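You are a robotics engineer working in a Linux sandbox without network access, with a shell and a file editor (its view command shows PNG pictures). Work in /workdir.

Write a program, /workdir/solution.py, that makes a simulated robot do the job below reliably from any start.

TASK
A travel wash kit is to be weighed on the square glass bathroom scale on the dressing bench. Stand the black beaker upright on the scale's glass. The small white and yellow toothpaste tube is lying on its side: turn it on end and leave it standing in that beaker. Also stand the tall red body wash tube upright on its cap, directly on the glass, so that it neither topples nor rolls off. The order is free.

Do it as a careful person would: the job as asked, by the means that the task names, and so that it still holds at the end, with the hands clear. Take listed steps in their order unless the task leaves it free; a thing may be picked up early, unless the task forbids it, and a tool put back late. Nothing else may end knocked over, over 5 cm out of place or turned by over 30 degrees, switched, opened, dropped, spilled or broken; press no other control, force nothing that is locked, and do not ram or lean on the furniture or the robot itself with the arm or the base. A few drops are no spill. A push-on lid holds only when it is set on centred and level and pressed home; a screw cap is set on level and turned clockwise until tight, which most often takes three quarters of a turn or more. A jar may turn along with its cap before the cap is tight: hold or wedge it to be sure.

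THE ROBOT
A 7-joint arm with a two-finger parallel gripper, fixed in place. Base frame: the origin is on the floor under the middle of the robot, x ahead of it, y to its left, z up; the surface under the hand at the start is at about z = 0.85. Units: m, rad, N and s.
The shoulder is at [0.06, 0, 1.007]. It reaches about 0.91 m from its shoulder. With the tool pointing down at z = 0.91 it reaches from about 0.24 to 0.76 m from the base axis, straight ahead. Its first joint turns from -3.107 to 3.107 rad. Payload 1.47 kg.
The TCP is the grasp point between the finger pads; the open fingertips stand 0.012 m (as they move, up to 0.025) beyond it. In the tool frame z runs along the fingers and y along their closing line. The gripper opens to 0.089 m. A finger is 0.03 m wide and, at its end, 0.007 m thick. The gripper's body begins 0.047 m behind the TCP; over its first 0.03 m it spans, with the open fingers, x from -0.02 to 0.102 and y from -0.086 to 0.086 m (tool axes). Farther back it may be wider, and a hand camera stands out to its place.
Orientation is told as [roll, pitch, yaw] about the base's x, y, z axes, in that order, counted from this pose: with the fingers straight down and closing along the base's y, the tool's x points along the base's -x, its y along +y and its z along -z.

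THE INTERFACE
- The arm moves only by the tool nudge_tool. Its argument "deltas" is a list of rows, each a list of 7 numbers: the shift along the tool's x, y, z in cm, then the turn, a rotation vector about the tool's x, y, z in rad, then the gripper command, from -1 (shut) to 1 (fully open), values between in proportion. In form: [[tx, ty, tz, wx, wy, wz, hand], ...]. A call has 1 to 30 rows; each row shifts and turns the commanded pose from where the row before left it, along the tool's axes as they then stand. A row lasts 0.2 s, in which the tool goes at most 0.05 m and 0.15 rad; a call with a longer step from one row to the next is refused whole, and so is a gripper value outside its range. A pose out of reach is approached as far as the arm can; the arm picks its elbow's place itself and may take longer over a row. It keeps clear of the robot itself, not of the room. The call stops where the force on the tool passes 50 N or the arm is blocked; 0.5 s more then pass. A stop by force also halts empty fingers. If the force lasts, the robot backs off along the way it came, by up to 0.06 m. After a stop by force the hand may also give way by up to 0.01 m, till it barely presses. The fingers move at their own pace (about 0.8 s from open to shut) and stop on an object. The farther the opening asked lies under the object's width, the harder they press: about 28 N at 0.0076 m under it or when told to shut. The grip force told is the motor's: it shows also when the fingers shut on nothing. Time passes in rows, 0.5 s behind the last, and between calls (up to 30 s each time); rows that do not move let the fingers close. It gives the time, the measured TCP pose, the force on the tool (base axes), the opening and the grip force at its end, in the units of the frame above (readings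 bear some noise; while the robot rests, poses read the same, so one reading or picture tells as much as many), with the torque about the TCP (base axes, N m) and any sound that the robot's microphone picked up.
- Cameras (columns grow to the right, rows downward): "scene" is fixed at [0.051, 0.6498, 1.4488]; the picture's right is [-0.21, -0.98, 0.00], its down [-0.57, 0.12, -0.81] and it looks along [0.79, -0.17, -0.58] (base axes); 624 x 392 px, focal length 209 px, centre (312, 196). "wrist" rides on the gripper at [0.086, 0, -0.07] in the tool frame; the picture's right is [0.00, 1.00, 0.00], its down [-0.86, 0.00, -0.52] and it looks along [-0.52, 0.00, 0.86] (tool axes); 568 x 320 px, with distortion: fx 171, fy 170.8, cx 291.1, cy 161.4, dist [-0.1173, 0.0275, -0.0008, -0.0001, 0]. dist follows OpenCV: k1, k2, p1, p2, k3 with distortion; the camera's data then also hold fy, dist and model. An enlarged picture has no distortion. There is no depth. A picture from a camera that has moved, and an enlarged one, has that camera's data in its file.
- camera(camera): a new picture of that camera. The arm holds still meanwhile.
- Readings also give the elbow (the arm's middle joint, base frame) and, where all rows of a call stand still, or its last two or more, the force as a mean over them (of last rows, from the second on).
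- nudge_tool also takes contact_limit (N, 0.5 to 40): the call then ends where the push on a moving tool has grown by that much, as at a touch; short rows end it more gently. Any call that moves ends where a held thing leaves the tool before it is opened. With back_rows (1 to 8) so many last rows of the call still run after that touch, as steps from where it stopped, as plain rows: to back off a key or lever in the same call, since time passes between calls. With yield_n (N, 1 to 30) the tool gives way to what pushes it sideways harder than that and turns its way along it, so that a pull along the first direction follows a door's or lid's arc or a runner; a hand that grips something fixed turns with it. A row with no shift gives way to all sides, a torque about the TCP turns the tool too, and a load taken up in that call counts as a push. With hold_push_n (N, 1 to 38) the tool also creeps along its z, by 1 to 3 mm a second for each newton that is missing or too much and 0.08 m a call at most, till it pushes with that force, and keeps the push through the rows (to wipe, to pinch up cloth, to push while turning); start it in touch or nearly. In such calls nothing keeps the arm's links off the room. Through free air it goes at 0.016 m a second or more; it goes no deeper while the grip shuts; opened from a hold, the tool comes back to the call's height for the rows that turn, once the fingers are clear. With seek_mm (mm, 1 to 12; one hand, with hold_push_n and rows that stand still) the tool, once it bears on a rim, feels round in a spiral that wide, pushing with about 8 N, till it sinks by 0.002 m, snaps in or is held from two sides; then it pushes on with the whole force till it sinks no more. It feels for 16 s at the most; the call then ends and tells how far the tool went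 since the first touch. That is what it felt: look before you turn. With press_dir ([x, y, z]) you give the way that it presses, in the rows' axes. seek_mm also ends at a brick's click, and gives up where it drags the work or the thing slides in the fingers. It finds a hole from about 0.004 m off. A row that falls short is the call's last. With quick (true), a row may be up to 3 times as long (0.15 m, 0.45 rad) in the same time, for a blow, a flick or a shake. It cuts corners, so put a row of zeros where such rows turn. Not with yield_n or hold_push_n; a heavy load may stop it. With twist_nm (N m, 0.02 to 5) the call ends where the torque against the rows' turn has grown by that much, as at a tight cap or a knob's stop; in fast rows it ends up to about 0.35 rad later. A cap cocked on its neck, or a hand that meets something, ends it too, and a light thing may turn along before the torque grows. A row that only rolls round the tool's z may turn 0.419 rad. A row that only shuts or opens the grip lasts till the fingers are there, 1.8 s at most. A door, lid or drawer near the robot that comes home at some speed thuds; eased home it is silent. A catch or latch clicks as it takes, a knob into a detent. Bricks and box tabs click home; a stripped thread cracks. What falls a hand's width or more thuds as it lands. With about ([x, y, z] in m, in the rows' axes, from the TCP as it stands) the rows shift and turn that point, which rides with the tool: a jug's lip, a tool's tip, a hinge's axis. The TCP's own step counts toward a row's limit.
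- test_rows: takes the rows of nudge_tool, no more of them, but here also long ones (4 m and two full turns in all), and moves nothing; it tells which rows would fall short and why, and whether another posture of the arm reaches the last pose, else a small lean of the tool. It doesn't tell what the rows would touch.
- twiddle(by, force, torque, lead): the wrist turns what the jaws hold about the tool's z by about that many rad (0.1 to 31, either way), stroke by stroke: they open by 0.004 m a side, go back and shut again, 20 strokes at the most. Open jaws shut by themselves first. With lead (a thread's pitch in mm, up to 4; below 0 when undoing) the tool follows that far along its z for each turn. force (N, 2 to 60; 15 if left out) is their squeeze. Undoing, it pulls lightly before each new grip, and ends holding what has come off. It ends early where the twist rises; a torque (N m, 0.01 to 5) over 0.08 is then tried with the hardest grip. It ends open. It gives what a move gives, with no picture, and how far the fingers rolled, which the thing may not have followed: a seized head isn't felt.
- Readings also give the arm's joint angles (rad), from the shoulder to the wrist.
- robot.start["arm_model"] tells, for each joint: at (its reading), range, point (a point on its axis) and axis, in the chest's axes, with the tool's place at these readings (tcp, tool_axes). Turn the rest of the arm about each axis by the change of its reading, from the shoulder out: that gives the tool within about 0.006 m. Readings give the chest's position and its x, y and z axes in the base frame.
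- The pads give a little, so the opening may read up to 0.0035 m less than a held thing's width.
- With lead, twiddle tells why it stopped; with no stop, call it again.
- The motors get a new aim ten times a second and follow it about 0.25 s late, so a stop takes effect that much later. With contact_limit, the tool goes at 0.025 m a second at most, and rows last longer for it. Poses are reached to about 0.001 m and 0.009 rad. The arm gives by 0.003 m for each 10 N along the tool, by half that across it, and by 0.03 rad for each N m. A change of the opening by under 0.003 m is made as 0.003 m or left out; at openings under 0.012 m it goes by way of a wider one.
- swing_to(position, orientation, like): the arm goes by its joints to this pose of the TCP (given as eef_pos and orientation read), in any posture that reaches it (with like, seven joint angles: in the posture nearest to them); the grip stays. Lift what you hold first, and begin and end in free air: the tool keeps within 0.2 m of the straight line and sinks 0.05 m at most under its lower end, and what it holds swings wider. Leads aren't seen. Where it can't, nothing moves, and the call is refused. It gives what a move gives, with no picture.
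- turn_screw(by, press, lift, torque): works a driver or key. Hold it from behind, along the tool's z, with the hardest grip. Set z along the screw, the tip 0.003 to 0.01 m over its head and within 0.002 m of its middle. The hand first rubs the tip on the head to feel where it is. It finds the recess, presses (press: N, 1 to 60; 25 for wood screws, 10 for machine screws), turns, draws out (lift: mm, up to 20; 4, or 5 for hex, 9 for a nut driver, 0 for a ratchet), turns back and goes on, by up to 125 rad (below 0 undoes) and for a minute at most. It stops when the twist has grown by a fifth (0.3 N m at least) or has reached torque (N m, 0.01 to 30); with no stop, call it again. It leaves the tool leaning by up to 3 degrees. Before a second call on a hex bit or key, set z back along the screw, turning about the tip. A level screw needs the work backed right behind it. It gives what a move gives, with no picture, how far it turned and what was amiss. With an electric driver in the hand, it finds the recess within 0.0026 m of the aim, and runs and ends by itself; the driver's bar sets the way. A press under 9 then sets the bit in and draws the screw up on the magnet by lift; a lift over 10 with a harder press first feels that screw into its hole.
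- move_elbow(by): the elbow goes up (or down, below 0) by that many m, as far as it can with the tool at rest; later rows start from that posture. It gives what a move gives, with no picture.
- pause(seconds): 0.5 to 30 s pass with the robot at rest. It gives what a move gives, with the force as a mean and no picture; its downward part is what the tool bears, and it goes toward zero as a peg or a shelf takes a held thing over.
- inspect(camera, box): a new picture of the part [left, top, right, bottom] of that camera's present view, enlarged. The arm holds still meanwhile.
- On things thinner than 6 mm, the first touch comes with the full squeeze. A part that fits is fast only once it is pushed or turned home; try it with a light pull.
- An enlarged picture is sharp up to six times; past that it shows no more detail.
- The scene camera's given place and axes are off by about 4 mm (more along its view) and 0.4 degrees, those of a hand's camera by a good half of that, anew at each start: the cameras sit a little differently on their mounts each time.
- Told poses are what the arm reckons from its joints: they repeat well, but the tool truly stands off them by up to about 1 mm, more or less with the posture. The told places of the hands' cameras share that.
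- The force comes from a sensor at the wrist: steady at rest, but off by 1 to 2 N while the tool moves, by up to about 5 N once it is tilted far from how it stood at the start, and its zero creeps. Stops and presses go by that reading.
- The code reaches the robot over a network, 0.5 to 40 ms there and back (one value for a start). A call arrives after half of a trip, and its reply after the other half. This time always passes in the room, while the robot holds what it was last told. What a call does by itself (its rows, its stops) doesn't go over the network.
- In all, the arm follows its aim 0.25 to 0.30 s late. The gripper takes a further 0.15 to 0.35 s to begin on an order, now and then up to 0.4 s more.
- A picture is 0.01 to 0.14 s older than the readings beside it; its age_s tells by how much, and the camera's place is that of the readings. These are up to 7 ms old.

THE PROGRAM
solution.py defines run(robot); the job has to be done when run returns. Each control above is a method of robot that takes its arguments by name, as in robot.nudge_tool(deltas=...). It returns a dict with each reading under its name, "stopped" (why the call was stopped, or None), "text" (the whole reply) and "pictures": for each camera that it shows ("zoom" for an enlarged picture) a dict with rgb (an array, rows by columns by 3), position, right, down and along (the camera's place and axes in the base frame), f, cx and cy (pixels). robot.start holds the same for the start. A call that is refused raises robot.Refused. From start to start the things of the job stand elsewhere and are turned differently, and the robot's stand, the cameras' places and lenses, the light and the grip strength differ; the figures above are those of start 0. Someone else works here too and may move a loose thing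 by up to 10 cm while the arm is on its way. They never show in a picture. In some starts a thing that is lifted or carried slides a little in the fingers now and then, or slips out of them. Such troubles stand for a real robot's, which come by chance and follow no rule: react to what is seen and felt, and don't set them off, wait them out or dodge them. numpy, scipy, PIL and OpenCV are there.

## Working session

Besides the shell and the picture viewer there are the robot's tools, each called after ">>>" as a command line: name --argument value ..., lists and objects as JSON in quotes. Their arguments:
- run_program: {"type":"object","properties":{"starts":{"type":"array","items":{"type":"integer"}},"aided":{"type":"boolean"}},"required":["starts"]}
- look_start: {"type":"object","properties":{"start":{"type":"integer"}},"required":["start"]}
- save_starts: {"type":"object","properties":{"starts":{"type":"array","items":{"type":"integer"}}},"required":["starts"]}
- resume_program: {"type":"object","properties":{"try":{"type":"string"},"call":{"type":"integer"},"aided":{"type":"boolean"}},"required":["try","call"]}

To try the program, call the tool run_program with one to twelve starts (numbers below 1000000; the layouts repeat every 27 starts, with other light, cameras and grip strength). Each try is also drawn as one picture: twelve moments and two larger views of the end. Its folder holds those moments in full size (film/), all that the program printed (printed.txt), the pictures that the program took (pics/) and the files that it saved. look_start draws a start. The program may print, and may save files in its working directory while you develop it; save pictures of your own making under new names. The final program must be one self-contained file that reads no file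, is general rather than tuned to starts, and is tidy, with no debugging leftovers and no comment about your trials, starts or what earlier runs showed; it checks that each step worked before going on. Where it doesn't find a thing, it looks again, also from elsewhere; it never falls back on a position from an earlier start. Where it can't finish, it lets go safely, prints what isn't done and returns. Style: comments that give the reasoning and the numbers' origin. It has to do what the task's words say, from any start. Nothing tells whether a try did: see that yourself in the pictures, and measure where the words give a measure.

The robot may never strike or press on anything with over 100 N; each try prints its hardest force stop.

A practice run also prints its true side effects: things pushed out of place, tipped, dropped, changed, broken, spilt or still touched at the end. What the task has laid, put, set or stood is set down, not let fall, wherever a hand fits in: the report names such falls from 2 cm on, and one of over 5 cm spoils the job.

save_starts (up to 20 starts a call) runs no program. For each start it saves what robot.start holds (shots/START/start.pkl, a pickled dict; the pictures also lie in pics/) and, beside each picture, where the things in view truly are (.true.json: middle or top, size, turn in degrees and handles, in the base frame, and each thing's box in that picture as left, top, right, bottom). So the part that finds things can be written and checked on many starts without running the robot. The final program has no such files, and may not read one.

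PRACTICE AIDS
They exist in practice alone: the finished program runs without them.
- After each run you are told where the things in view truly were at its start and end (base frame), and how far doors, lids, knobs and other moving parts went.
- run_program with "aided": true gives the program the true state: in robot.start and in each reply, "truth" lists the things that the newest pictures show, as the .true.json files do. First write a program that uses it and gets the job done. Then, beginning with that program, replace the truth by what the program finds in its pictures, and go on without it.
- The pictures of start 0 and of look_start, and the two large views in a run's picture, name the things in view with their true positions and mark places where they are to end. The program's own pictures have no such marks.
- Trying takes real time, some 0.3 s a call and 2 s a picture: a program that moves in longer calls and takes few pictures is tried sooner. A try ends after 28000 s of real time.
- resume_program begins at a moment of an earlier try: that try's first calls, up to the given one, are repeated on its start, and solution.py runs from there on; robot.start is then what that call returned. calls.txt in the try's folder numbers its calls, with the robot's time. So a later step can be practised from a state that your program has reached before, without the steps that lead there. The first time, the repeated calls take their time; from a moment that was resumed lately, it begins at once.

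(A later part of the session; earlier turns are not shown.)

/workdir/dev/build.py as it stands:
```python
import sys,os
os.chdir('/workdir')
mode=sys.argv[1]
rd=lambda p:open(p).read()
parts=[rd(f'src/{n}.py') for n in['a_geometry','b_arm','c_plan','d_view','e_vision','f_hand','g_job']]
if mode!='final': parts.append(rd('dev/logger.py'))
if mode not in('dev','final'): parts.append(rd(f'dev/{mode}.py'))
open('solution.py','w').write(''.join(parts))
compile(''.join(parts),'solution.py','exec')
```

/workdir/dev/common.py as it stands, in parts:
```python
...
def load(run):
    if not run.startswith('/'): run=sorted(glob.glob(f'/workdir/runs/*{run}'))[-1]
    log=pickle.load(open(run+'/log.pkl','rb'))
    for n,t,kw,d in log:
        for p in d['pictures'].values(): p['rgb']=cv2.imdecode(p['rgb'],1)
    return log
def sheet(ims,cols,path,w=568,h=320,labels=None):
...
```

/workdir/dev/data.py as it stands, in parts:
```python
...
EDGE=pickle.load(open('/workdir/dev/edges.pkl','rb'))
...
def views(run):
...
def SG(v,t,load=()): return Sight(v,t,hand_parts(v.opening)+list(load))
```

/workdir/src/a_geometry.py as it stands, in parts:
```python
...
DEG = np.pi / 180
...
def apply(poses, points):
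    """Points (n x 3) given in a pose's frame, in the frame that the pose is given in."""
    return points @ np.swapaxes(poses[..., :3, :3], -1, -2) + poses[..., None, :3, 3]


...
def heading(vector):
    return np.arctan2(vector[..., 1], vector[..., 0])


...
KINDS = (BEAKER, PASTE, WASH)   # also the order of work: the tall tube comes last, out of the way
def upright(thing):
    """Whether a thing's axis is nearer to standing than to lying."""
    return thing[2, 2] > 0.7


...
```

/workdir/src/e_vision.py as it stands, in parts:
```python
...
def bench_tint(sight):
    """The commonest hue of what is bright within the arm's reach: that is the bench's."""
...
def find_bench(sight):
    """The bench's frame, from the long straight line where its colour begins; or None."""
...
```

```bash
cd /workdir && cat src/e_vision.py
```

```text
def ramp(values, zero, one):
    return np.clip((values - zero) / (one - zero), 0, 1)


def hand_parts(opening):
    """Corners of convex blocks, in the tool's frame, that cover what the camera sees of the hand."""
    def slab(x, inner, outer, z):
        return [[a, b, z] for a in (-x, x) for b in (inner, outer)]

    tip, side = fingertip(opening), opening / 2 - 0.001
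    finger = (slab(0.016, side, side + 0.010, tip + 0.001) + slab(0.016, side, side + 0.019, tip - 0.04),
              slab(0.018, side, side + 0.031, tip - 0.04) + slab(0.019, side, side + 0.040, tip - 0.07),
              slab(0.019, side, side + 0.040, tip - 0.07) + slab(0.025, 0.005, 0.085, -0.09))
    body = slab(0.037, -0.045, 0.045, -0.047) + slab(0.06, -0.06, 0.06, -0.09)
    return [np.array(part) * (1, y, 1) for part in finger for y in (-1, 1)] + [np.array(body)]


def outline(pixels, count):
    """Evenly spaced points round the convex hull of some pixels; the last repeats the first."""
    hull = cv2.convexHull(pixels.astype(np.float32))[:, 0] @ (1, 1j)
    hull = np.append(hull, hull[0])
    along = np.append(0, np.cumsum(np.abs(np.diff(hull))))
    return np.interp(np.linspace(0, along[-1], count + 1), along, hull)


@dataclass
class Looks:
    """How a thing appears, by points in its own frame."""
    outlines: list  # (points, weight): an edge runs round each set's hull in the picture
    marks: dict     # colour: points that show in it; the first colour is the most telling
    swing: float    # how far its outline moves for a turn of 1 rad about the vertical, standing


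def inner(kind, low, high):
    """Points inside a thing between two heights: from any side they show the thing itself."""
    return kind.points(6, np.linspace(low, high, 6)) * (0.65, 0.65, 1)


def edges_of(kind, top_weight, heights=None):
    return [(kind.points(20, heights), 72), (kind.points(20, [kind.length]), top_weight)]


def square(half, count):
    steps = np.linspace(-half, half, count)
    return np.array([[x, y, 0] for x in steps for y in steps])


LOOKS = {
    BEAKER: Looks(edges_of(BEAKER, 60), {"black": inner(BEAKER, 0.03, 0.095)}, np.inf),
    # The yellow band runs from 0.022 to about 0.052 m above the cap.
    PASTE: Looks(edges_of(PASTE, 8),
                 {"yellow": inner(PASTE, 0.028, 0.048), "white": inner(PASTE, 0.068, 0.128)}, 0.015),
    WASH: Looks(edges_of(WASH, 30), {"red": inner(WASH, 0.015, 0.195)}, 0.025)}
# Of the toothpaste in the beaker, only the end that stands out above the rim.
PASTE_END = Looks(edges_of(PASTE, 50, [0.095, PASTE.length]), {"white": inner(PASTE, 0.10, 0.13)}, 0.015)
# The ends of the open fingers, in the tool's frame, as measured in pictures.
FINGER_END = np.array([[0.015, 0.0446, 0.009], [0.015, 0.0525, 0.009], [-0.0142, 0.0446, 0.009],
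                       [-0.0142, 0.0446, -0.022], [0.015, 0.0533, -0.027]])
FINGERS = Looks([(FINGER_END, 40), (FINGER_END * (1, -1, 1), 40)],
                {"black": np.array([[0, -0.046, 0], [0, 0.046, 0]])}, np.inf)
GLASS = Looks([(square(SCALE_HALF, 7), 120)], {"glass": square(SCALE_HALF - 0.015, 7)}, 0.12)


@dataclass
class Fit:
    pose: np.ndarray
    edges: float    # the share of the visible outline that lies on edges of the picture
    colour: float   # how well the marks show their colours, from 0 to 1
    seen: float     # the share of the outline that is in view

    @property
    def score(self):
        return self.edges + 0.6 * self.colour


class Sight:
    """A picture turned into maps of colours and of edges, against which poses can be scored.

    Colours are taken as logarithms of channel ratios, less those of the bench (the tint). That
    removes exposure, shade and colour cast: the bench then reads 0 within about 0.02.
    """

    def __init__(self, view, tint, hiding=()):
        """The hiding parts are convex sets of points, in the tool's frame, that block the view."""
        self.view = view
        self.free = np.ones(view.rgb.shape[:2], np.uint8)
        for part in hiding:
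            # Midpoints too, since the lens bends straight edges.
            pixels = view.project(apply(view.tool, ((part + part[:, None]) / 2).reshape(-1, 3)))
            cv2.fillConvexPoly(self.free, cv2.convexHull(pixels.astype(np.int32)), 0)
        smooth = cv2.GaussianBlur(view.rgb.astype(np.float32), (0, 0), 0.9)
        logs = np.log(smooth + 10)      # the 10 keeps the grain in black parts small
        bright = logs.mean(2)
        bright -= np.percentile(bright[self.free > 0] if self.free.any() else bright, 75)
        redness = logs[..., 0] - logs[..., 1] - tint[0]
        yellowness = logs[..., 1] - logs[..., 2] - tint[1]
        # Typical readings (bright, redness, yellowness): the beaker's mouth (-2.1, 0, -0.15) and
        # wall (-1.3, 0, -0.1); the toothpaste (0.2, -0.05, -0.13) and its band (-0.3, 0.14, 0.8);
        # the body wash (-0.8, 0.2 where glossy to 0.9, -0.07); the glass (0, -0.07, -0.04).
        self.maps = {
            "bright": bright, "redness": redness, "yellowness": yellowness,
            "bench": ramp(np.hypot(redness, 0.6 * yellowness), 0.055, 0.03) * ramp(bright, -1.2, -0.8),
            "black": ramp(bright, -0.6, -1.4) * ramp(np.abs(redness + 0.03), 0.2, 0.12),
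            "yellow": ramp(yellowness, 0.12, 0.4) * ramp(np.abs(redness - 0.1), 0.25, 0.15),
            "white": (ramp(yellowness, -0.04, -0.09) * ramp(bright, -1.3, -0.8)
                      * ramp(np.abs(redness + 0.05), 0.15, 0.08)),
            "red": ramp(redness, 0.04, 0.3) * ramp(yellowness, 0.2, 0.08),
            "glass": ramp(np.abs(redness + 0.075), 0.055, 0.03) * ramp(bright, -1.5, -1.0)}
        # Thin edges, each with its direction as a doubled angle: blurred, the edges of an outline
        # add up and those of print and grain cancel. A change of hue counts three times as much
        # as one of brightness, which shadows also cause, but less where it is too dark to tell.
        layers = np.dstack([bright, redness, yellowness]).astype(np.float32)
        slopes = (cv2.Sobel(layers, -1, 1, 0) + 1j * cv2.Sobel(layers, -1, 0, 1)) / 8
        slopes[..., 1:] *= 3 * ramp(smooth.max(2), 10, 70)[..., None]
        slope = np.take_along_axis(slopes, np.abs(slopes).argmax(2)[..., None], 2)[..., 0]
        thin = cv2.Canny((5e3 * slope.real).astype(np.int16), (5e3 * slope.imag).astype(np.int16),
                         60, 60, L2gradient=True) > 0
        edges = thin * self.free * ramp(np.abs(slope), 0.012, 0.045) * np.exp(2j * np.angle(slope))
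        self.edges = np.dstack([edges.real, edges.imag]).astype(np.float32)

    def pick(self, pixels):
        """Indices into the maps, and which of the pixels are in view and not behind the hand."""
        index = tuple(np.moveaxis(np.clip(np.rint(pixels), 0, self.view.size - 1).astype(int), -1, 0)[::-1])
        return index, self.view.contains(pixels, 2) & (self.free[index] > 0)

    def read(self, name, points):
        """A map's values at these points (0 where hidden), and which of them are in view."""
        index, seen = self.pick(self.view.project(points))
        return self.maps[name][index] * seen, seen

    def colour_match(self, looks, poses):
        match = np.ones(len(poses))
        for name, points in looks.marks.items():
            values, seen = self.read(name, apply(poses, points))
            match *= values.sum(1) / np.maximum(seen.sum(1), 0.4 * len(points))
        return match ** (1 / len(looks.marks))

    def edge_match(self, looks, poses, slack):
        """The share of each outline that lies within a slack (m) of an edge, and the share seen."""
        depth = np.median((poses[:, :3, 3] - self.view.position) @ self.view.axes[2])
        blur = float(np.clip(slack * self.view.focal[0] / max(depth, 0.1), 1.2, 12))
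        edges = cv2.GaussianBlur(self.edges, (0, 0), blur) * blur * np.sqrt(2 * np.pi)
        loops = [np.array([outline(pixels, count) for pixels in self.view.project(apply(poses, points))])
                 for points, count in looks.outlines]
        middles = np.hstack([(loop[:, 1:] + loop[:, :-1]) / 2 for loop in loops])
        across = -np.exp(2j * np.angle(np.hstack([np.diff(loop) for loop in loops])))
        found = cv2.remap(edges, middles.real.astype(np.float32), middles.imag.astype(np.float32),
                          cv2.INTER_LINEAR)
        match = np.tanh(1.5 * np.maximum(found[..., 0] * across.real + found[..., 1] * across.imag, 0))
        seen = self.pick(np.stack([middles.real, middles.imag], -1))[1]
        return (match * seen).mean(1) / np.maximum(seen.mean(1), 0.4), seen.mean(1)

    def fit(self, looks, place, guesses, units, spread, cost=None):
        """The best pose that place() makes of values near the guesses.

        Each round keeps the best values and scatters new ones round them, by a spread (m, times
        the units) that shrinks to half a millimetre; the slack of the edges shrinks with it.
        """
        random = np.random.default_rng(0)
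        values = np.array(guesses, float)
        for step in np.geomspace(spread, 0.0005, 9):
            parents = values[random.integers(len(values), size=180)]
            values = np.vstack([values, parents + step * units * random.standard_normal(parents.shape)])
            poses = place(values)
            edges, seen = self.edge_match(looks, poses, max(0.6 * step, 0.001))
            colour = self.colour_match(looks, poses)
            order = np.argsort((0 if cost is None else cost(values)) - edges - 0.6 * colour)
            values = values[order[:20]]
        return Fit(poses[order[0]], edges[order[0]], colour[order[0]], seen[order[0]])


# --------------------------------------------------------------------------------------------
# Finding things
# --------------------------------------------------------------------------------------------

def camera_error(view):
    """How far the camera sits from its told place, in the tool's frame, by the open fingers."""
    fit = Sight(view, (0, 0)).fit(FINGERS, lambda values: view.tool @ shift(values), np.zeros((1, 3)), 1, 0.003)
    return -(inverse(view.tool) @ fit.pose)[:3, 3] if fit.edges > 0.55 else np.zeros(3)


def bench_tint(sight):
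    """The commonest hue of what is bright within the arm's reach: that is the bench's."""
    spots = square(0.8, 60) + BENCH_Z * Z
    bright, seen = sight.read("bright", spots)
    spots = spots[seen & (bright > min(-0.4, np.median(bright[seen])))]
    hues = np.column_stack([sight.read(name, spots)[0] for name in ("redness", "yellowness")])
    alike = np.linalg.norm(hues - hues[:, None], axis=2) < 0.025
    return hues[alike[alike.sum(1).argmax()]].mean(0)


def find_bench(sight):
    """The bench's frame, from the long straight line where its colour begins; or None."""
    def best_of(angles, distances):
        angles, distances = (grid.ravel() for grid in np.meshgrid(angles, distances))
        frames = turn(Z, angles) @ shift(distances[:, None] * X + BENCH_Z * Z)
        line, length = np.arange(-0.7, 0.7, 0.025)[:, None] * Y, 0
        for offset in (0.004, 0.012, 0.04):
            (near, near_seen), (far, far_seen) = (
                sight.read("bench", apply(frames, line + depth * X)) for depth in (-offset, offset))
            length += ((far - near) * (near_seen & far_seen)).sum(1) * 0.025 / 3
        best = length.argmax()
        return angles[best], distances[best], frames[best], length[best]

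    angle, distance, _, _ = best_of(np.arange(-120, 150, 2) * DEG, np.arange(0.15, 0.55, 0.01))
    steps = np.linspace(-1, 1, 21)
    _, _, frame, length = best_of(angle + 3 * DEG * steps, distance + 0.02 * steps)
    return frame if length > 0.35 else None     # longer than a side of the scale


def working_space(world, step):
    """Spots on the free front part of the bench, as far as the arm could reach."""
    depth, left = np.meshgrid(np.arange(-0.01, 0.37, step), np.arange(-0.95, 0.95, step))
    spots = apply(world.bench, np.column_stack([depth.ravel(), left.ravel(), 0 * left.ravel()]))
    return spots[np.linalg.norm(spots[:, :2] - SHOULDER[:2], axis=1) < 0.95]


def glass_poses(values):
    return shift(values * (1, 1, 0) + GLASS_Z * Z) @ turn(Z, values[:, 2])


def fit_scale(sight, guesses, spread):
    """The glass near these guesses (x, y, yaw), turned so that its x runs to the dark display."""
    fit = sight.fit(GLASS, glass_poses, guesses, np.array([1, 1, 1 / GLASS.swing]), spread)
    turned = fit.pose @ turn(Z, np.arange(4) * np.pi / 2)
    display = square(0.8, 3) * (*DISPLAY_HALF, 0)
    at, beside = (sight.read("bright", apply(turned, display + x * X))[0].mean(1)
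                  for x in (DISPLAY_AT, DISPLAY_AT - 0.04))
    return replace(fit, pose=turned[np.argmin(at - beside - 0.2 * (np.arange(4) == 0))])


def find_scale(sight, world):
    guesses = with_yaws(working_space(world, 0.015), np.arange(0, 90, 10) * DEG)
    match = sight.colour_match(GLASS, glass_poses(guesses))
    return fit_scale(sight, guesses[np.argsort(-match)[:150]], 0.012)


def fit_resting(sight, world, kind, standing, guesses, spread):
    """A standing or a lying thing near these guesses (x and y of its centre of mass, yaw)."""
    def place(values):
        if standing:
            return world.standing(values, values[:, 2])
        return world.lying(kind, values, values[:, 2])

    swing = LOOKS[kind].swing if standing else 0.4 * kind.length
    return sight.fit(LOOKS[kind], place, guesses, np.array([1, 1, 1 / swing]), spread)


def values_of(kind, thing):
    return np.array([[*apply(thing, kind.centre)[0, :2], heading(thing[:3, 0 if upright(thing) else 2])]])


def candidates(sight, world, kind):
    """Where a wide picture may show a thing, the likeliest first."""
    looks, spots, found = LOOKS[kind], working_space(world, 0.007), []
    colour = next(iter(looks.marks))
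    for standing in (True, False):
        spots[:, 2] = world.ground(spots) + (kind.balance if standing else kind.section(kind.balance)[1])
        likely = spots[sight.read(colour, spots)[0] > 0.3]
        if not len(likely):
            continue
        if standing:
            guesses = with_yaws(likely, np.arange(0, 180, 180 if kind is BEAKER else 22.5) * DEG)
            poses = world.standing(guesses, guesses[:, 2])
        else:
            guesses = with_yaws(likely, np.arange(0, 360, 15) * DEG)
            poses = world.lying(kind, guesses, guesses[:, 2])
        match = sight.colour_match(looks, poses)
        # The brown floor and the robot's black stand lie beyond the bench's edge in the picture.
        rays = apply(poses, looks.marks[colour]) - sight.view.position
        behind = sight.view.position + rays * (BENCH_Z - sight.view.position[2]) / rays[..., 2:]
        match *= 1 - 0.6 * (world.depth(behind) < -0.01).mean(1)
        for _ in range(3):
            best = match.argmax()
            if match[best] < 0.25:
                break
            near = np.flatnonzero(np.linalg.norm((guesses - guesses[best])[:, :2], axis=1) < 0.04)
            found.append(fit_resting(sight, world, kind, standing,
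                                     guesses[near[np.argsort(-match[near])[:150]]], 0.006))
            match[near] = 0
    return sorted(found, key=lambda fit: -fit.score)


def fit_paste_in(sight, beaker):
    """The toothpaste's end above a beaker's mouth; leaning, it stands up to 0.025 m off the axis."""
    def place(values):
        return beaker @ shift(values * (1, 1, 0) + BEAKER_FLOOR * Z) @ turn(Z, values[:, 2])

    guesses = with_yaws(square(0.02, 7), np.arange(0, 180, 15) * DEG)
    return sight.fit(PASTE_END, place, guesses, np.array([1, 1, 1 / PASTE_END.swing]), 0.003,
                     lambda values: 100 * np.maximum(np.hypot(*values.T[:2]) - 0.025, 0))


def fit_held(sight, kind, held):
    """A thing's pose in the fingers: it can only have slid along the pads and turned on them."""
    tool, pad = sight.view.tool, fingertip(sight.view.opening) * Z

    def place(values):
        return tool @ shift(values[:, :3] + pad) @ turn(Y, values[:, 3]) @ shift(-pad) @ held

    def fit_with(guesses, price):
        return sight.fit(LOOKS[kind], place, guesses, units, 0.005,
                         lambda values: price * np.linalg.norm(values / units * (1, 0.2, 1, 1), axis=1))

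    # Across the pads, only what is left of the camera's own error is allowed for.
    units = np.array([1, 0.2, 1, 12])
    downwards = np.append(-tool[2, :3] * (1, 0, 1), 0)
    unmoved, moved = fit_with(np.zeros((1, 4)), 80), fit_with(np.arange(0, 0.03, 0.004)[:, None] * downwards, 3)
    # One picture tells the pose within some 3 mm and 4 degrees, which is worse than the grasp
    # did, so it counts only where it explains the picture clearly better.
    if moved.edges < 0.5 or moved.score < unmoved.score + 0.12:
        return held
    result = inverse(tool) @ moved.pose
    result[1, 3] = held[1, 3]
    return result


class Eyes:
    """Takes the pictures and keeps the world up to date with them."""

    def __init__(self, hand, world):
        self.hand, self.world = hand, world
        self.tint = None
        self.load = []      # a held thing's points in the tool's frame
        hand.camera_error = camera_error(hand.lens)

    def sight(self, view, load=True):
        return Sight(view, self.tint, hand_parts(view.opening) + (self.load if load else []))

    def close_up(self, kind, thing, margin, load=True):
        return self.sight(self.hand.look_closely(apply(thing, kind.points()), margin), load)

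    def search(self, wanted):
        """Looks for these things (and "scale") from where the hand is; gives those it found."""
        world, view, found = self.world, self.hand.look(), set()
        if world.bench is None:
            self.tint = (0, 0)
            self.tint = bench_tint(self.sight(view))
            world.bench = find_bench(self.sight(view))
            if world.bench is None:
                return found
        sight = self.sight(view)
        if "scale" in wanted:
            fit = find_scale(sight, world)
            if fit.edges > 0.7 and fit.colour > 0.75 and fit.seen > 0.65:
                world.scale = fit.pose
                found.add("scale")
        for kind in KINDS:
            if kind in wanted and world.scale is not None:
                thing = self.in_beaker(sight) if kind is PASTE else None
                if thing is None:
                    thing = self.find(sight, kind)
                if thing is not None:
                    world.things[kind] = thing
                    found.add(kind)
        return found

    def find(self, sight, kind):
        """A thing's pose, if a close-up bears out one of the wide picture's candidates."""
        # In a wide picture, clutter reaches an edge share of 0.6 and the real things 0.6 to 0.9.
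        likely = [fit for fit in candidates(sight, self.world, kind) if fit.edges > 0.45 and fit.colour > 0.3]
        for _ in range(2):
            if not likely:
                break
            close = self.close_up(kind, likely[0].pose, 0.025)
            inside = [close.view.contains(close.view.project(apply(fit.pose, kind.middle)))[0] for fit in likely]
            fits = [self.refit(close, kind, fit.pose) for fit, there in zip(likely, inside) if there]
            likely = [fit for fit, there in zip(likely[1:], inside[1:]) if not there]
            best = max(fits, key=lambda fit: fit.score, default=None)
            if best is not None and best.edges > 0.64 and best.colour > 0.4 and best.seen > 0.7:
                # Seen at a slant, a standing thing can look like a lying one farther away.
                rival = [fit.score for fit in fits if upright(fit.pose) != upright(best.pose)]
                return best.pose if max(rival, default=0) < best.score - 0.06 else None
        return None

    def in_beaker(self, sight):
        """The toothpaste's pose if it is seen standing in the beaker."""
        beaker = self.world.things.get(BEAKER)
        if beaker is None or not upright(beaker) or not sight.read("bright", apply(beaker, 2 * BEAKER.middle))[1]:
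            return None
        close = self.close_up(PASTE, beaker, 0.03)
        # An empty beaker gives 0.5 at the most for both, a filled one 0.7 or more.
        fit = fit_paste_in(close, beaker)
        return fit.pose if fit.edges > 0.6 and fit.colour > 0.55 else None

    def refit(self, sight, kind, thing):
        return fit_resting(sight, self.world, kind, upright(thing), values_of(kind, thing), 0.006)

    def recheck(self, kind):
        """A thing's pose from a new close-up, or None if it isn't about where it was."""
        thing = self.world.things[kind]
        fit = self.refit(self.close_up(kind, thing, 0.02), kind, thing)
        moved = np.linalg.norm(apply(fit.pose, kind.centre) - apply(thing, kind.centre))
        return fit.pose if fit.edges > 0.5 and fit.colour > 0.25 and moved < 0.025 else None

    def scale_unmoved(self):
        scale = self.world.scale
        fit = fit_scale(self.sight(self.hand.look()), [[*scale[:2, 3], heading(scale[:3, 0])]], 0.005)
        return fit.edges > 0.4 and np.linalg.norm((fit.pose - scale)[:2, 3]) < 0.02

    def in_hand(self, kind, held):
        """A held thing's pose in the tool's frame, given where it was."""
        held = fit_held(self.close_up(kind, self.hand.tool @ held, 0.025, load=False), kind, held)
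        self.load = [apply(held, kind.points())]
        return held
```

```bash
cd /workdir && cat dev/common.py dev/data.py dev/t2.py dev/ev1.py && ls runs runs/* && python dev/build.py dev
```

```text
import pickle, json, numpy as np, cv2
from scipy.spatial.transform import Rotation as Rot
def start(i): return pickle.load(open(f'/workdir/shots/{i}/start.pkl','rb'))
def truth(i):
    th={}
    for c in ['scene','wrist']:
        for t in json.load(open(f'/workdir/shots/{i}/pics/000_{c}.true.json'))['things']: th.setdefault(t['name'],t)
    return th
import glob
def load(run):
    if not run.startswith('/'): run=sorted(glob.glob(f'/workdir/runs/*{run}'))[-1]
    log=pickle.load(open(run+'/log.pkl','rb'))
    for n,t,kw,d in log:
        for p in d['pictures'].values(): p['rgb']=cv2.imdecode(p['rgb'],1)
    return log
def sheet(ims,cols,path,w=568,h=320,labels=None):
    out=[]
    for i,im in enumerate(ims):
        c=np.zeros((h,w,3),np.uint8);s=min(w/im.shape[1],h/im.shape[0])
        im=cv2.resize(im,(int(im.shape[1]*s),int(im.shape[0]*s)),interpolation=cv2.INTER_AREA)
        if im.ndim==2: im=np.dstack([im]*3)
        c[:im.shape[0],:im.shape[1]]=im[:,:,::-1]
        if labels: cv2.putText(c,labels[i],(3,14),0,.45,(0,0,0),3);cv2.putText(c,labels[i],(3,14),0,.45,(0,255,255),1)
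        out.append(c)
    while len(out)%cols: out.append(np.zeros((h,w,3),np.uint8))
    cv2.imwrite(path,np.vstack([np.hstack(out[r:r+cols]) for r in range(0,len(out),cols)]))
from common import *
import sys,os
_a=sys.argv;sys.argv=_a[:1]
exec(''.join(open(f'/workdir/src/{n}.py').read() for n in ['a_geometry','b_arm','c_plan','d_view','e_vision'] if os.path.exists(f'/workdir/src/{n}.py')))
sys.argv=_a
np.set_printoptions(precision=3,suppress=True,linewidth=170)
EDGE=pickle.load(open('/workdir/dev/edges.pkl','rb'))
def bench_of(i): return turn(Z,{6:0,12:0,24:0,26:0,19:90}.get(i%27,45)*DEG)@shift([EDGE[i%27],0,.85])
def scale_of(t): return shift([*t['centre'][:2],GLASS_Z])@turn(Z,t['yaw']*DEG-np.pi/2)
def true_pose(kind,t,w=None):
    """resting poses only, else None"""
    c=np.array(t['centre']);y=t['yaw']*DEG
    if kind is PASTE:
        if t['tilt']<4 or t['tilt']>160:
            c=c+[0,0,-.005 if t['tilt']<4 else .005]
            return shift(c)@turn(Z,y+np.pi)@turn(Y,6*DEG)@pose(np.column_stack([Y,Z,X]),-kind.length/2*X)
        if 85<t['tilt']<100: return shift(c-kind.length/2*Z)@turn(Z,y+np.pi/2)
        return None
    if t['tilt']>5: return None
    return shift(c-kind.length/2*Z)@turn(Z,y)
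def views(run):
    log=load(run);T={}
    for i,(n,t,kw,d) in enumerate(log):
        if 'eef_pos' in d: rd=d
        T=dict(T);T.update(d['truth'])
        if n=='start':
            ce=camera_error(View(d['pictures']['wrist'],pose(Rot.from_euler('xyz',rd['orientation']).as_matrix(),rd['eef_pos'])@TOOL_DOWN,rd['opening']))
        if n in('camera','inspect'):
            tool=pose(Rot.from_euler('xyz',rd['orientation']).as_matrix(),rd['eef_pos'])@TOOL_DOWN
            v=View(list(d['pictures'].values())[0],tool,rd['opening'],ce);v.truth=T;v.seen_truth=d['truth'];v.tag=t;v.i=i;v.zoom=n=='inspect'
            yield v
def start_view(i):
    s=start(i);tool=pose(Rot.from_euler('xyz',s['orientation']).as_matrix(),s['eef_pos'])@TOOL_DOWN
    v=View(s['pictures']['wrist'],tool,s['opening']);v.truth=truth(i);v.tag='start';v.i=0;v.zoom=False;return v
def world_of(i,T):
    w=World(bench_of(i),scale_of(T['bathroom scale']))
    for k in KINDS:
        if k.name in T:
            p=true_pose(k,T[k.name])
            if p is not None: w.things[k]=p
    return w

def SG(v,t,load=()): return Sight(v,t,hand_parts(v.opening)+list(load))
from common import *
import sys
log=load(sys.argv[1])
ims=[];lab=[]
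for i,(n,t,kw,d) in enumerate(log):
    if n in('camera','inspect'):
        for c,p in d['pictures'].items():
            ims.append(p['rgb']);lab.append(f'{i} {t} {p["rgb"].shape[:2]}')
print(len(ims))
a=int(sys.argv[2]);b=int(sys.argv[3])
sheet(ims[a:b],4,'/workdir/v/a.png',480,270,lab[a:b])
from data import *
import time
def draw(im,v,looks,p,col):
    for pts,c in looks.outlines:
        for z in outline(v.project(apply(p,pts)),40): cv2.circle(im,(int(z.real*16),int(z.imag*16)),10,col,-1,16,4)
def err(k,p,t):
    d=(apply(p,k.middle)-apply(t,k.middle))[0]*1000
    if upright(p)!=upright(t): a=999
    elif upright(t): a=0 if k is BEAKER else (heading(p[:3,0])-heading(t[:3,0])+np.pi/2)%np.pi/DEG-90
    else: a=(heading(p[:3,2])-heading(t[:3,2])+np.pi)%(2*np.pi)/DEG-180
    return np.linalg.norm(d[:2]),a
if __name__=='__main__':
  ims=[]
  for r in sys.argv[1:]:
    i=int(r);n=0
    for v in views('start'+r):
        if v.tag!='survey':continue
        n+=1
        if n>5:break
        t0=time.time();w0=world_of(i,v.truth) if 'bathroom scale' in v.truth else None
        s=SG(v,bench_tint(SG(v,(0,0))));b=find_bench(s);w=World(b)
        if b is None: print(i,v.i,'no bench');continue
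        f=find_scale(s,w);w.scale=f.pose
        out='%d %3d bench %4.0f %3.0f | scale e%.2f c%.2f s%.2f %3.0fmm %4.0f'%(i,v.i,1000*(b[:2,3]@b[:2,0]-EDGE[i%27]),(heading(b[:3,0])-heading(w0.bench[:3,0]))/DEG,f.edges,f.colour,f.seen,1000*apart(f.pose,w0.scale)[0],apart(f.pose,w0.scale)[1]/DEG)
        im=v.rgb.copy();draw(im,v,GLASS,f.pose,(0,255,255));w.scale=w0.scale
        for k in KINDS:
            c=candidates(s,w,k);out+=' | '+k.name[:4]
            for j,f in enumerate(c[:2]):
                out+=' [%.2f %.2f %3.0f %3.0f]'%(f.edges,f.colour,*(err(k,f.pose,w0.things[k]) if k in w0.things else (-1,-1)))
                if j==0: draw(im,v,LOOKS[k],f.pose,(0,255,0))
        print(out,'%.1fs'%(time.time()-t0));ims.append(im)
  sheet(ims[:15],3,'/workdir/v/a.png')
runs:
003_start24
004_start3
005_start28
005_start31
005_start37
005_start51
006_start27

runs/003_start24:
calls.txt
film
film.png
log.pkl
pics
printed.txt
solution.py

runs/004_start3:
calls.txt
film
film.png
pics
printed.txt
solution.py

runs/005_start28:
calls.txt
film
film.png
log.pkl
pics
printed.txt
solution.py

runs/005_start31:
calls.txt
film
film.png
log.pkl
pics
printed.txt
solution.py

runs/005_start37:
calls.txt
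film
film.png
log.pkl
pics
printed.txt
solution.py

runs/005_start51:
calls.txt
film
film.png
log.pkl
pics
printed.txt
solution.py

runs/006_start27:
calls.txt
film
film.png
log.pkl
notes.pkl
pics
printed.txt
solution.py
```

>>> run_program --starts '[54,55,56,57]' --aided true

```text
start 54: the program ran to its end; ended at 116 s after 78 calls; force stops 0; side effects: none; picture: runs/007_start54/film.png
truly, at the start (base frame, m): beaker middle [0.622, -0.038, 0.898], turned -165.0 degrees; bathroom scale middle [0.456, 0.173, 0.862], turned -135.0 degrees; toothpaste tube middle [0.809, -0.131, 0.864], turned -26.0 degrees; body wash tube middle [0.211, 0.518, 0.952], turned 62.0 degrees; soaking beaker middle [0.41, 0.516, 0.893], turned -135.0 degrees; bangle middle [0.464, 0.434, 0.86], turned -135.0 degrees; brooch middle [0.498, 0.368, 0.858], turned -135.0 degrees; trinket dish middle [0.484, 0.414, 0.857], turned -45.0 degrees; cleaning tablet middle [0.315, 0.52, 0.853], turned -135.0 degrees; signet ring middle [0.53, 0.396, 0.858], turned -135.0 degrees; cleaning tablet middle [0.298, 0.548, 0.853], turned -135.0 degrees; body wash flip cap middle [0.211, 0.518, 0.853], turned to -0.0 degrees (shut 0.0, open 130.0); cleaning tablet middle [0.269, 0.565, 0.853], turned -135.0 degrees; mouth guard middle [0.354, 0.591, 0.855], turned -75.0 degrees; small heated roller middle [0.283, 0.629, 0.88], turned -135.0 degrees; ultrasonic cleaner start button middle [0.634, 0.493, 0.912], slid to -0.0 (shut 0.0, open 0.003)
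truly, at the end (base frame, m): beaker middle [0.51, 0.124, 0.923], turned -150.0 degrees; bathroom scale middle [0.456, 0.173, 0.862], turned -135.0 degrees; toothpaste tube middle [0.511, 0.121, 0.947], turned 105.0 degrees; body wash tube middle [0.455, 0.278, 0.977], turned 15.0 degrees; toothpaste flip cap middle [0.51, 0.126, 0.882], turned to -0.0 degrees (shut 0.0, open 130.0); body wash flip cap middle [0.455, 0.278, 0.878], turned to -0.0 degrees (shut 0.0, open 130.0)
truly, parts that move: body wash flip cap turns from 0 (shut) to 130 (open) degrees: -0 at the start, -0 to -0 on the way, -0 at the end; ultrasonic cleaner start button slides from 0 (shut) to 3 (open) mm: -0 at the start, -0 to -0 on the way, -0 at the end; toothpaste flip cap turns from 0 (shut) to 130 (open) degrees: 0 at the start, 0 to 0 on the way, -0 at the end; steriliser start button slides from 0 (shut) to 3 (open) mm: -0 at the start, -0 to -0 on the way, -0 at the end; make-up mirror button slides from 0 (shut) to 3 (open) mm: -0 at the start, -0 to -0 on the way, -0 at the end; roller heater switch turns from -10 (shut) to 10 (open) degrees: -10 at the start, -10 to -10 on the way, -10 at the end; roller heater lid turns from 0 (shut) to 88 (open) degrees: -0 at the start, -0 to -0 on the way, -0 at the end; ultrasonic cleaner lid turns from 0 (shut) to 95 (open) degrees: -0 at the start, -0 to -0 on the way, -0 at the end
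Done: the beaker stands on the scale's glass.
Done: the toothpaste tube stands in the beaker on the scale.
Done: the body wash tube stands on the scale's glass.
real 168s

start 55: the program ran to its end; ended at 122 s after 78 calls; force stops 0; side effects: none; picture: runs/007_start55/film.png
truly, at the start (base frame, m): beaker middle [0.682, -0.003, 0.898], turned 91.0 degrees; bathroom scale middle [0.491, 0.138, 0.862], turned -135.0 degrees; toothpaste tube middle [0.764, -0.207, 0.864], turned 41.0 degrees; body wash tube middle [0.297, 0.431, 0.952], turned 38.0 degrees
truly, at the end (base frame, m): beaker middle [0.542, 0.087, 0.923], turned 106.0 degrees; bathroom scale middle [0.491, 0.138, 0.862], turned -135.0 degrees; toothpaste tube middle [0.545, 0.084, 0.947], turned 106.0 degrees; body wash tube middle [0.488, 0.247, 0.977], turned 0.0 degrees; body wash flip cap middle [0.488, 0.247, 0.878], turned to -0.0 degrees (shut 0.0, open 130.0)
truly, parts that move: steriliser start button slides from 0 (shut) to 3 (open) mm: -0 at the start, -0 to -0 on the way, -0 at the end; toothpaste flip cap turns from 0 (shut) to 130 (open) degrees: 0 at the start, 0 to 0 on the way, -0 at the end; ultrasonic cleaner start button slides from 0 (shut) to 3 (open) mm: -0 at the start, -0 to -0 on the way, -0 at the end; body wash flip cap turns from 0 (shut) to 130 (open) degrees: -0 at the start, -0 to -0 on the way, -0 at the end; roller heater switch turns from -10 (shut) to 10 (open) degrees: -10 at the start, -10 to -10 on the way, -10 at the end; ultrasonic cleaner lid turns from 0 (shut) to 95 (open) degrees: -0 at the start, -0 to -0 on the way, -0 at the end
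Done: the beaker stands on the scale's glass.
Done: the toothpaste tube stands in the beaker on the scale.
Done: the body wash tube stands on the scale's glass.
real 174s

start 56: the program ran to its end; ended at 328 s after 232 calls; force stops 0; side effects: none; picture: runs/007_start56/film.png
truly, at the start (base frame, m): beaker middle [0.641, 0.058, 0.898], turned 128.0 degrees; bathroom scale middle [0.421, 0.209, 0.862], turned -135.0 degrees; toothpaste tube middle [0.703, -0.082, 0.864], turned 74.0 degrees; body wash tube middle [0.234, 0.305, 0.952], turned 92.0 degrees
truly, at the end (base frame, m): beaker middle [0.471, 0.155, 0.923], turned 143.0 degrees; bathroom scale middle [0.421, 0.209, 0.862], turned -135.0 degrees; toothpaste tube middle [0.479, 0.145, 0.947], turned 135.0 degrees; body wash tube middle [0.42, 0.315, 0.977], turned 75.0 degrees
truly, parts that move: body wash flip cap turns from 0 (shut) to 130 (open) degrees: -0 at the start, -0 to -0 on the way, -0 at the end; toothpaste flip cap turns from 0 (shut) to 130 (open) degrees: 0 at the start, 0 to 0 on the way, -0 at the end; ultrasonic cleaner start button slides from 0 (shut) to 3 (open) mm: -0 at the start, -0 to -0 on the way, -0 at the end; ultrasonic cleaner lid turns from 0 (shut) to 95 (open) degrees: -0 at the start, -0 to -0 on the way, -0 at the end; make-up mirror glass turns from 0 (shut) to 40 (open) degrees: 0 at the start, 0 to 0 on the way, 0 at the end; steriliser start button slides from 0 (shut) to 3 (open) mm: -0 at the start, -0 to -0 on the way, -0 at the end
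Setback: the scale is not where it was.
Setback: the scale is not where it was.
Done: the beaker stands on the scale's glass.
Done: the toothpaste tube stands in the beaker on the scale.
Done: the body wash tube stands on the scale's glass.
real 446s

start 57: the program ran to its end; ended at 23 s after 17 calls; force stops 0; side effects: none; picture: runs/007_start57/film.png
truly, at the start (base frame, m): beaker middle [0.612, -0.15, 0.898], turned 0.0 degrees; bathroom scale middle [0.456, 0.173, 0.862], turned -135.0 degrees; toothpaste tube middle [0.694, 0.023, 0.864], turned -38.0 degrees; body wash tube middle [0.266, 0.44, 0.952], turned -15.0 degrees
truly, at the end (base frame, m): beaker middle [0.612, -0.15, 0.898], turned 0.0 degrees; bathroom scale middle [0.456, 0.173, 0.862], turned -135.0 degrees; toothpaste tube middle [0.694, 0.023, 0.864], turned -38.0 degrees; body wash tube middle [0.266, 0.44, 0.952], turned -15.0 degrees
truly, parts that move: body wash flip cap turns from 0 (shut) to 130 (open) degrees: -0 at the start, -0 to -0 on the way, -0 at the end
NOT done: the beaker does not stand on the scale's glass; it was not found.
NOT done: the toothpaste tube does not stand in the beaker on the scale; it was not found.
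NOT done: the body wash tube does not stand on the scale's glass; it was not found.
real 25s
```

```bash
cd /workdir && cat > dev/notes.py <<'EOF'
from data import *
from ev1 import err
import sys
run=sorted(glob.glob(f'/workdir/runs/*{sys.argv[1]}'))[-1]
log=pickle.load(open(run+'/log.pkl','rb'));notes=pickle.load(open(run+'/notes.pkl','rb'))
a=int(sys.argv[2]) if len(sys.argv)>2 else 0; b=int(sys.argv[3]) if len(sys.argv)>3 else 10**9
T={}
for i,(n,tag,kw,d) in enumerate(log):
    T.update(d['truth'])
    if not a<=i<=b: continue
    if n not in('camera','inspect'):
        print(i,n,'t%.0f'%d['t'],np.array(d['eef_pos']),'op %.4f'%d['opening'],'F',np.array(d['wrist_force']).round(1),d.get('stopped') or '')
    else: print(i,n,tag,kw.get('box',''))
    for m,name,tg,r in notes:
        if m!=i: continue
        k=[k for k in KINDS if k.name in tg]
        if name=='fit':
            e=''
            if k and k[0].name in T:
                e='err %s'%((apply(r[0],k[0].middle)[0]-T[k[0].name]['centre'])*1000).round(0)
            print('      fit',tg,r[0][:3,3],'up' if upright(r[0]) else 'ly','e%.2f c%.2f s%.2f'%r[1:],e)
        elif name=='search': print('    search ->',r[2],None if r[0] is None else (r[0][:2,3],round(heading(r[0][:3,0])/DEG)))
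        else: print('    ',tg,'->',r if r is None or isinstance(r,(bool,np.bool_)) else r[:3,3])
EOF
cd dev && python notes.py start57 && python t2.py start57 0 16
```

```text
0 start t0 [ 0.391 -0.013  1.191] op 0.0887 F [0. 0. 0.] 
      fit start [ 0.394 -0.012  1.187] ly e0.75 c0.50 s1.00 
1 swing_to t2 [0.384 0.031 1.265] op 0.0887 F [0.3 0.  0.1] 
2 swing_to t4 [0.422 0.071 1.288] op 0.0887 F [-0.3 -0.2  0.3] 
3 swing_to t5 [0.475 0.175 1.27 ] op 0.0887 F [ 0.1 -0.2  0.3] 
4 camera search 
      fit search [-0.298  0.903  0.875] up e0.43 c0.89 s0.72 
    search -> [] (array([0.316, 0.45 ]), 55)
5 swing_to t8 [0.304 0.378 1.27 ] op 0.0887 F [ 0.  -0.2 -0.1] 
6 camera search 
      fit search [-0.325  0.882  0.875] up e0.30 c0.94 s0.45 
    search -> [] (array([0.316, 0.45 ]), 55)
7 swing_to t10 [0.476 0.172 1.27 ] op 0.0887 F [ 0.1 -0.2 -0.2] 
8 swing_to t11 [ 0.502 -0.091  1.27 ] op 0.0887 F [ 0.  -0.1  0.1] 
9 camera search 
      fit search [0.883 0.465 0.875] up e0.72 c0.73 s0.41 
    search -> [] (array([0.316, 0.45 ]), 55)
10 swing_to t13 [0.476 0.175 1.271] op 0.0887 F [-0.2  0.1  0.5] 
11 swing_to t14 [0.304 0.379 1.27 ] op 0.0887 F [ 0.  -0.1  0.1] 
12 swing_to t17 [0.048 0.449 1.27 ] op 0.0887 F [ 0.1 -0.3  0.3] 
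13 camera search 
      fit search [0.951 0.401 0.875] up e0.57 c0.65 s0.40 
    search -> [] (array([0.316, 0.45 ]), 55)
14 swing_to t20 [0.373 0.323 1.27 ] op 0.0887 F [ 0.1 -0.3  0. ] 
15 swing_to t22 [0.51 0.   1.27] op 0.0887 F [0.  0.1 0.3] 
16 swing_to t23 [ 0.373 -0.323  1.269] op 0.0887 F [-0.1 -0.2  0.3] 
17 camera search 
      fit search [0.88  0.479 0.875] up e0.75 c0.65 s0.58 
    search -> [] (array([0.316, 0.45 ]), 55)
5
```

View /workdir/v/a.png

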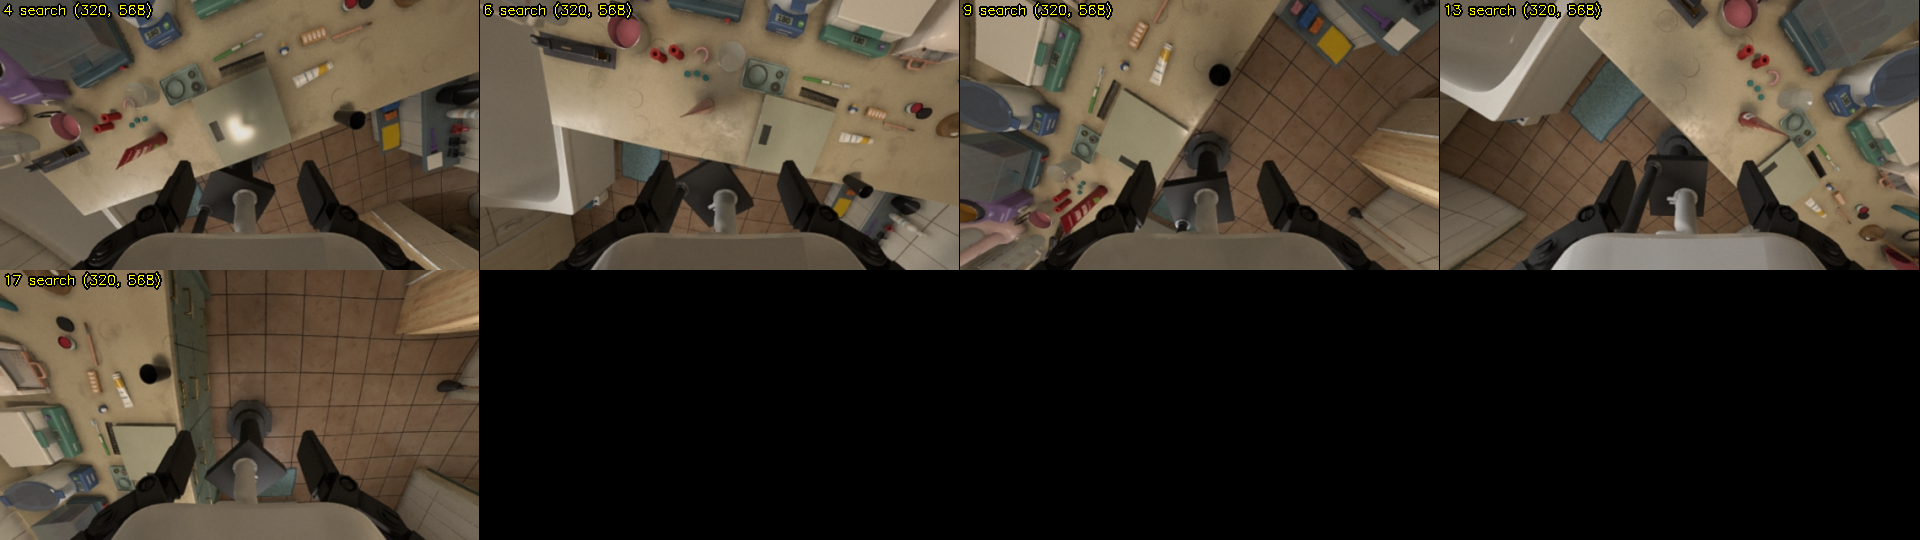

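```bash
cd /workdir/dev && cat > t9.py <<'EOF'
from data import *
ims=[];lab=[]
for r in sys.argv[1:]:
  for v in list(views('start'+r))[:1]:
    s0=SG(v,(0,0));t=bench_tint(s0);s=SG(v,t);b=find_bench(s)
    print(r,t,None if b is None else (b[:2,3]@b[:2,0],heading(b[:3,0])/DEG),EDGE[int(r)%27])
    ims+=[v.rgb,(s.maps['bench']*255).astype(np.uint8),(s.maps['glass']*255).astype(np.uint8),
      np.clip(128+s.maps['redness']*800,0,255).astype(np.uint8),np.clip(128+s.maps['yellowness']*800,0,255).astype(np.uint8),np.clip(200+s.maps['bright']*100,0,255).astype(np.uint8)]
    lab+=['rgb','bench','glass','red','yel','bright']
sheet(ims,3,'/workdir/v/a.png',labels=lab)
EOF
python t9.py 57 56
```

```text
57 [0.14 0.27] (np.float64(0.5500000000000004), np.float64(54.9)) 0.29600000000000015
56 [0.102 0.239] (np.float64(0.3140000000000002), np.float64(43.2)) 0.28600000000000014
```

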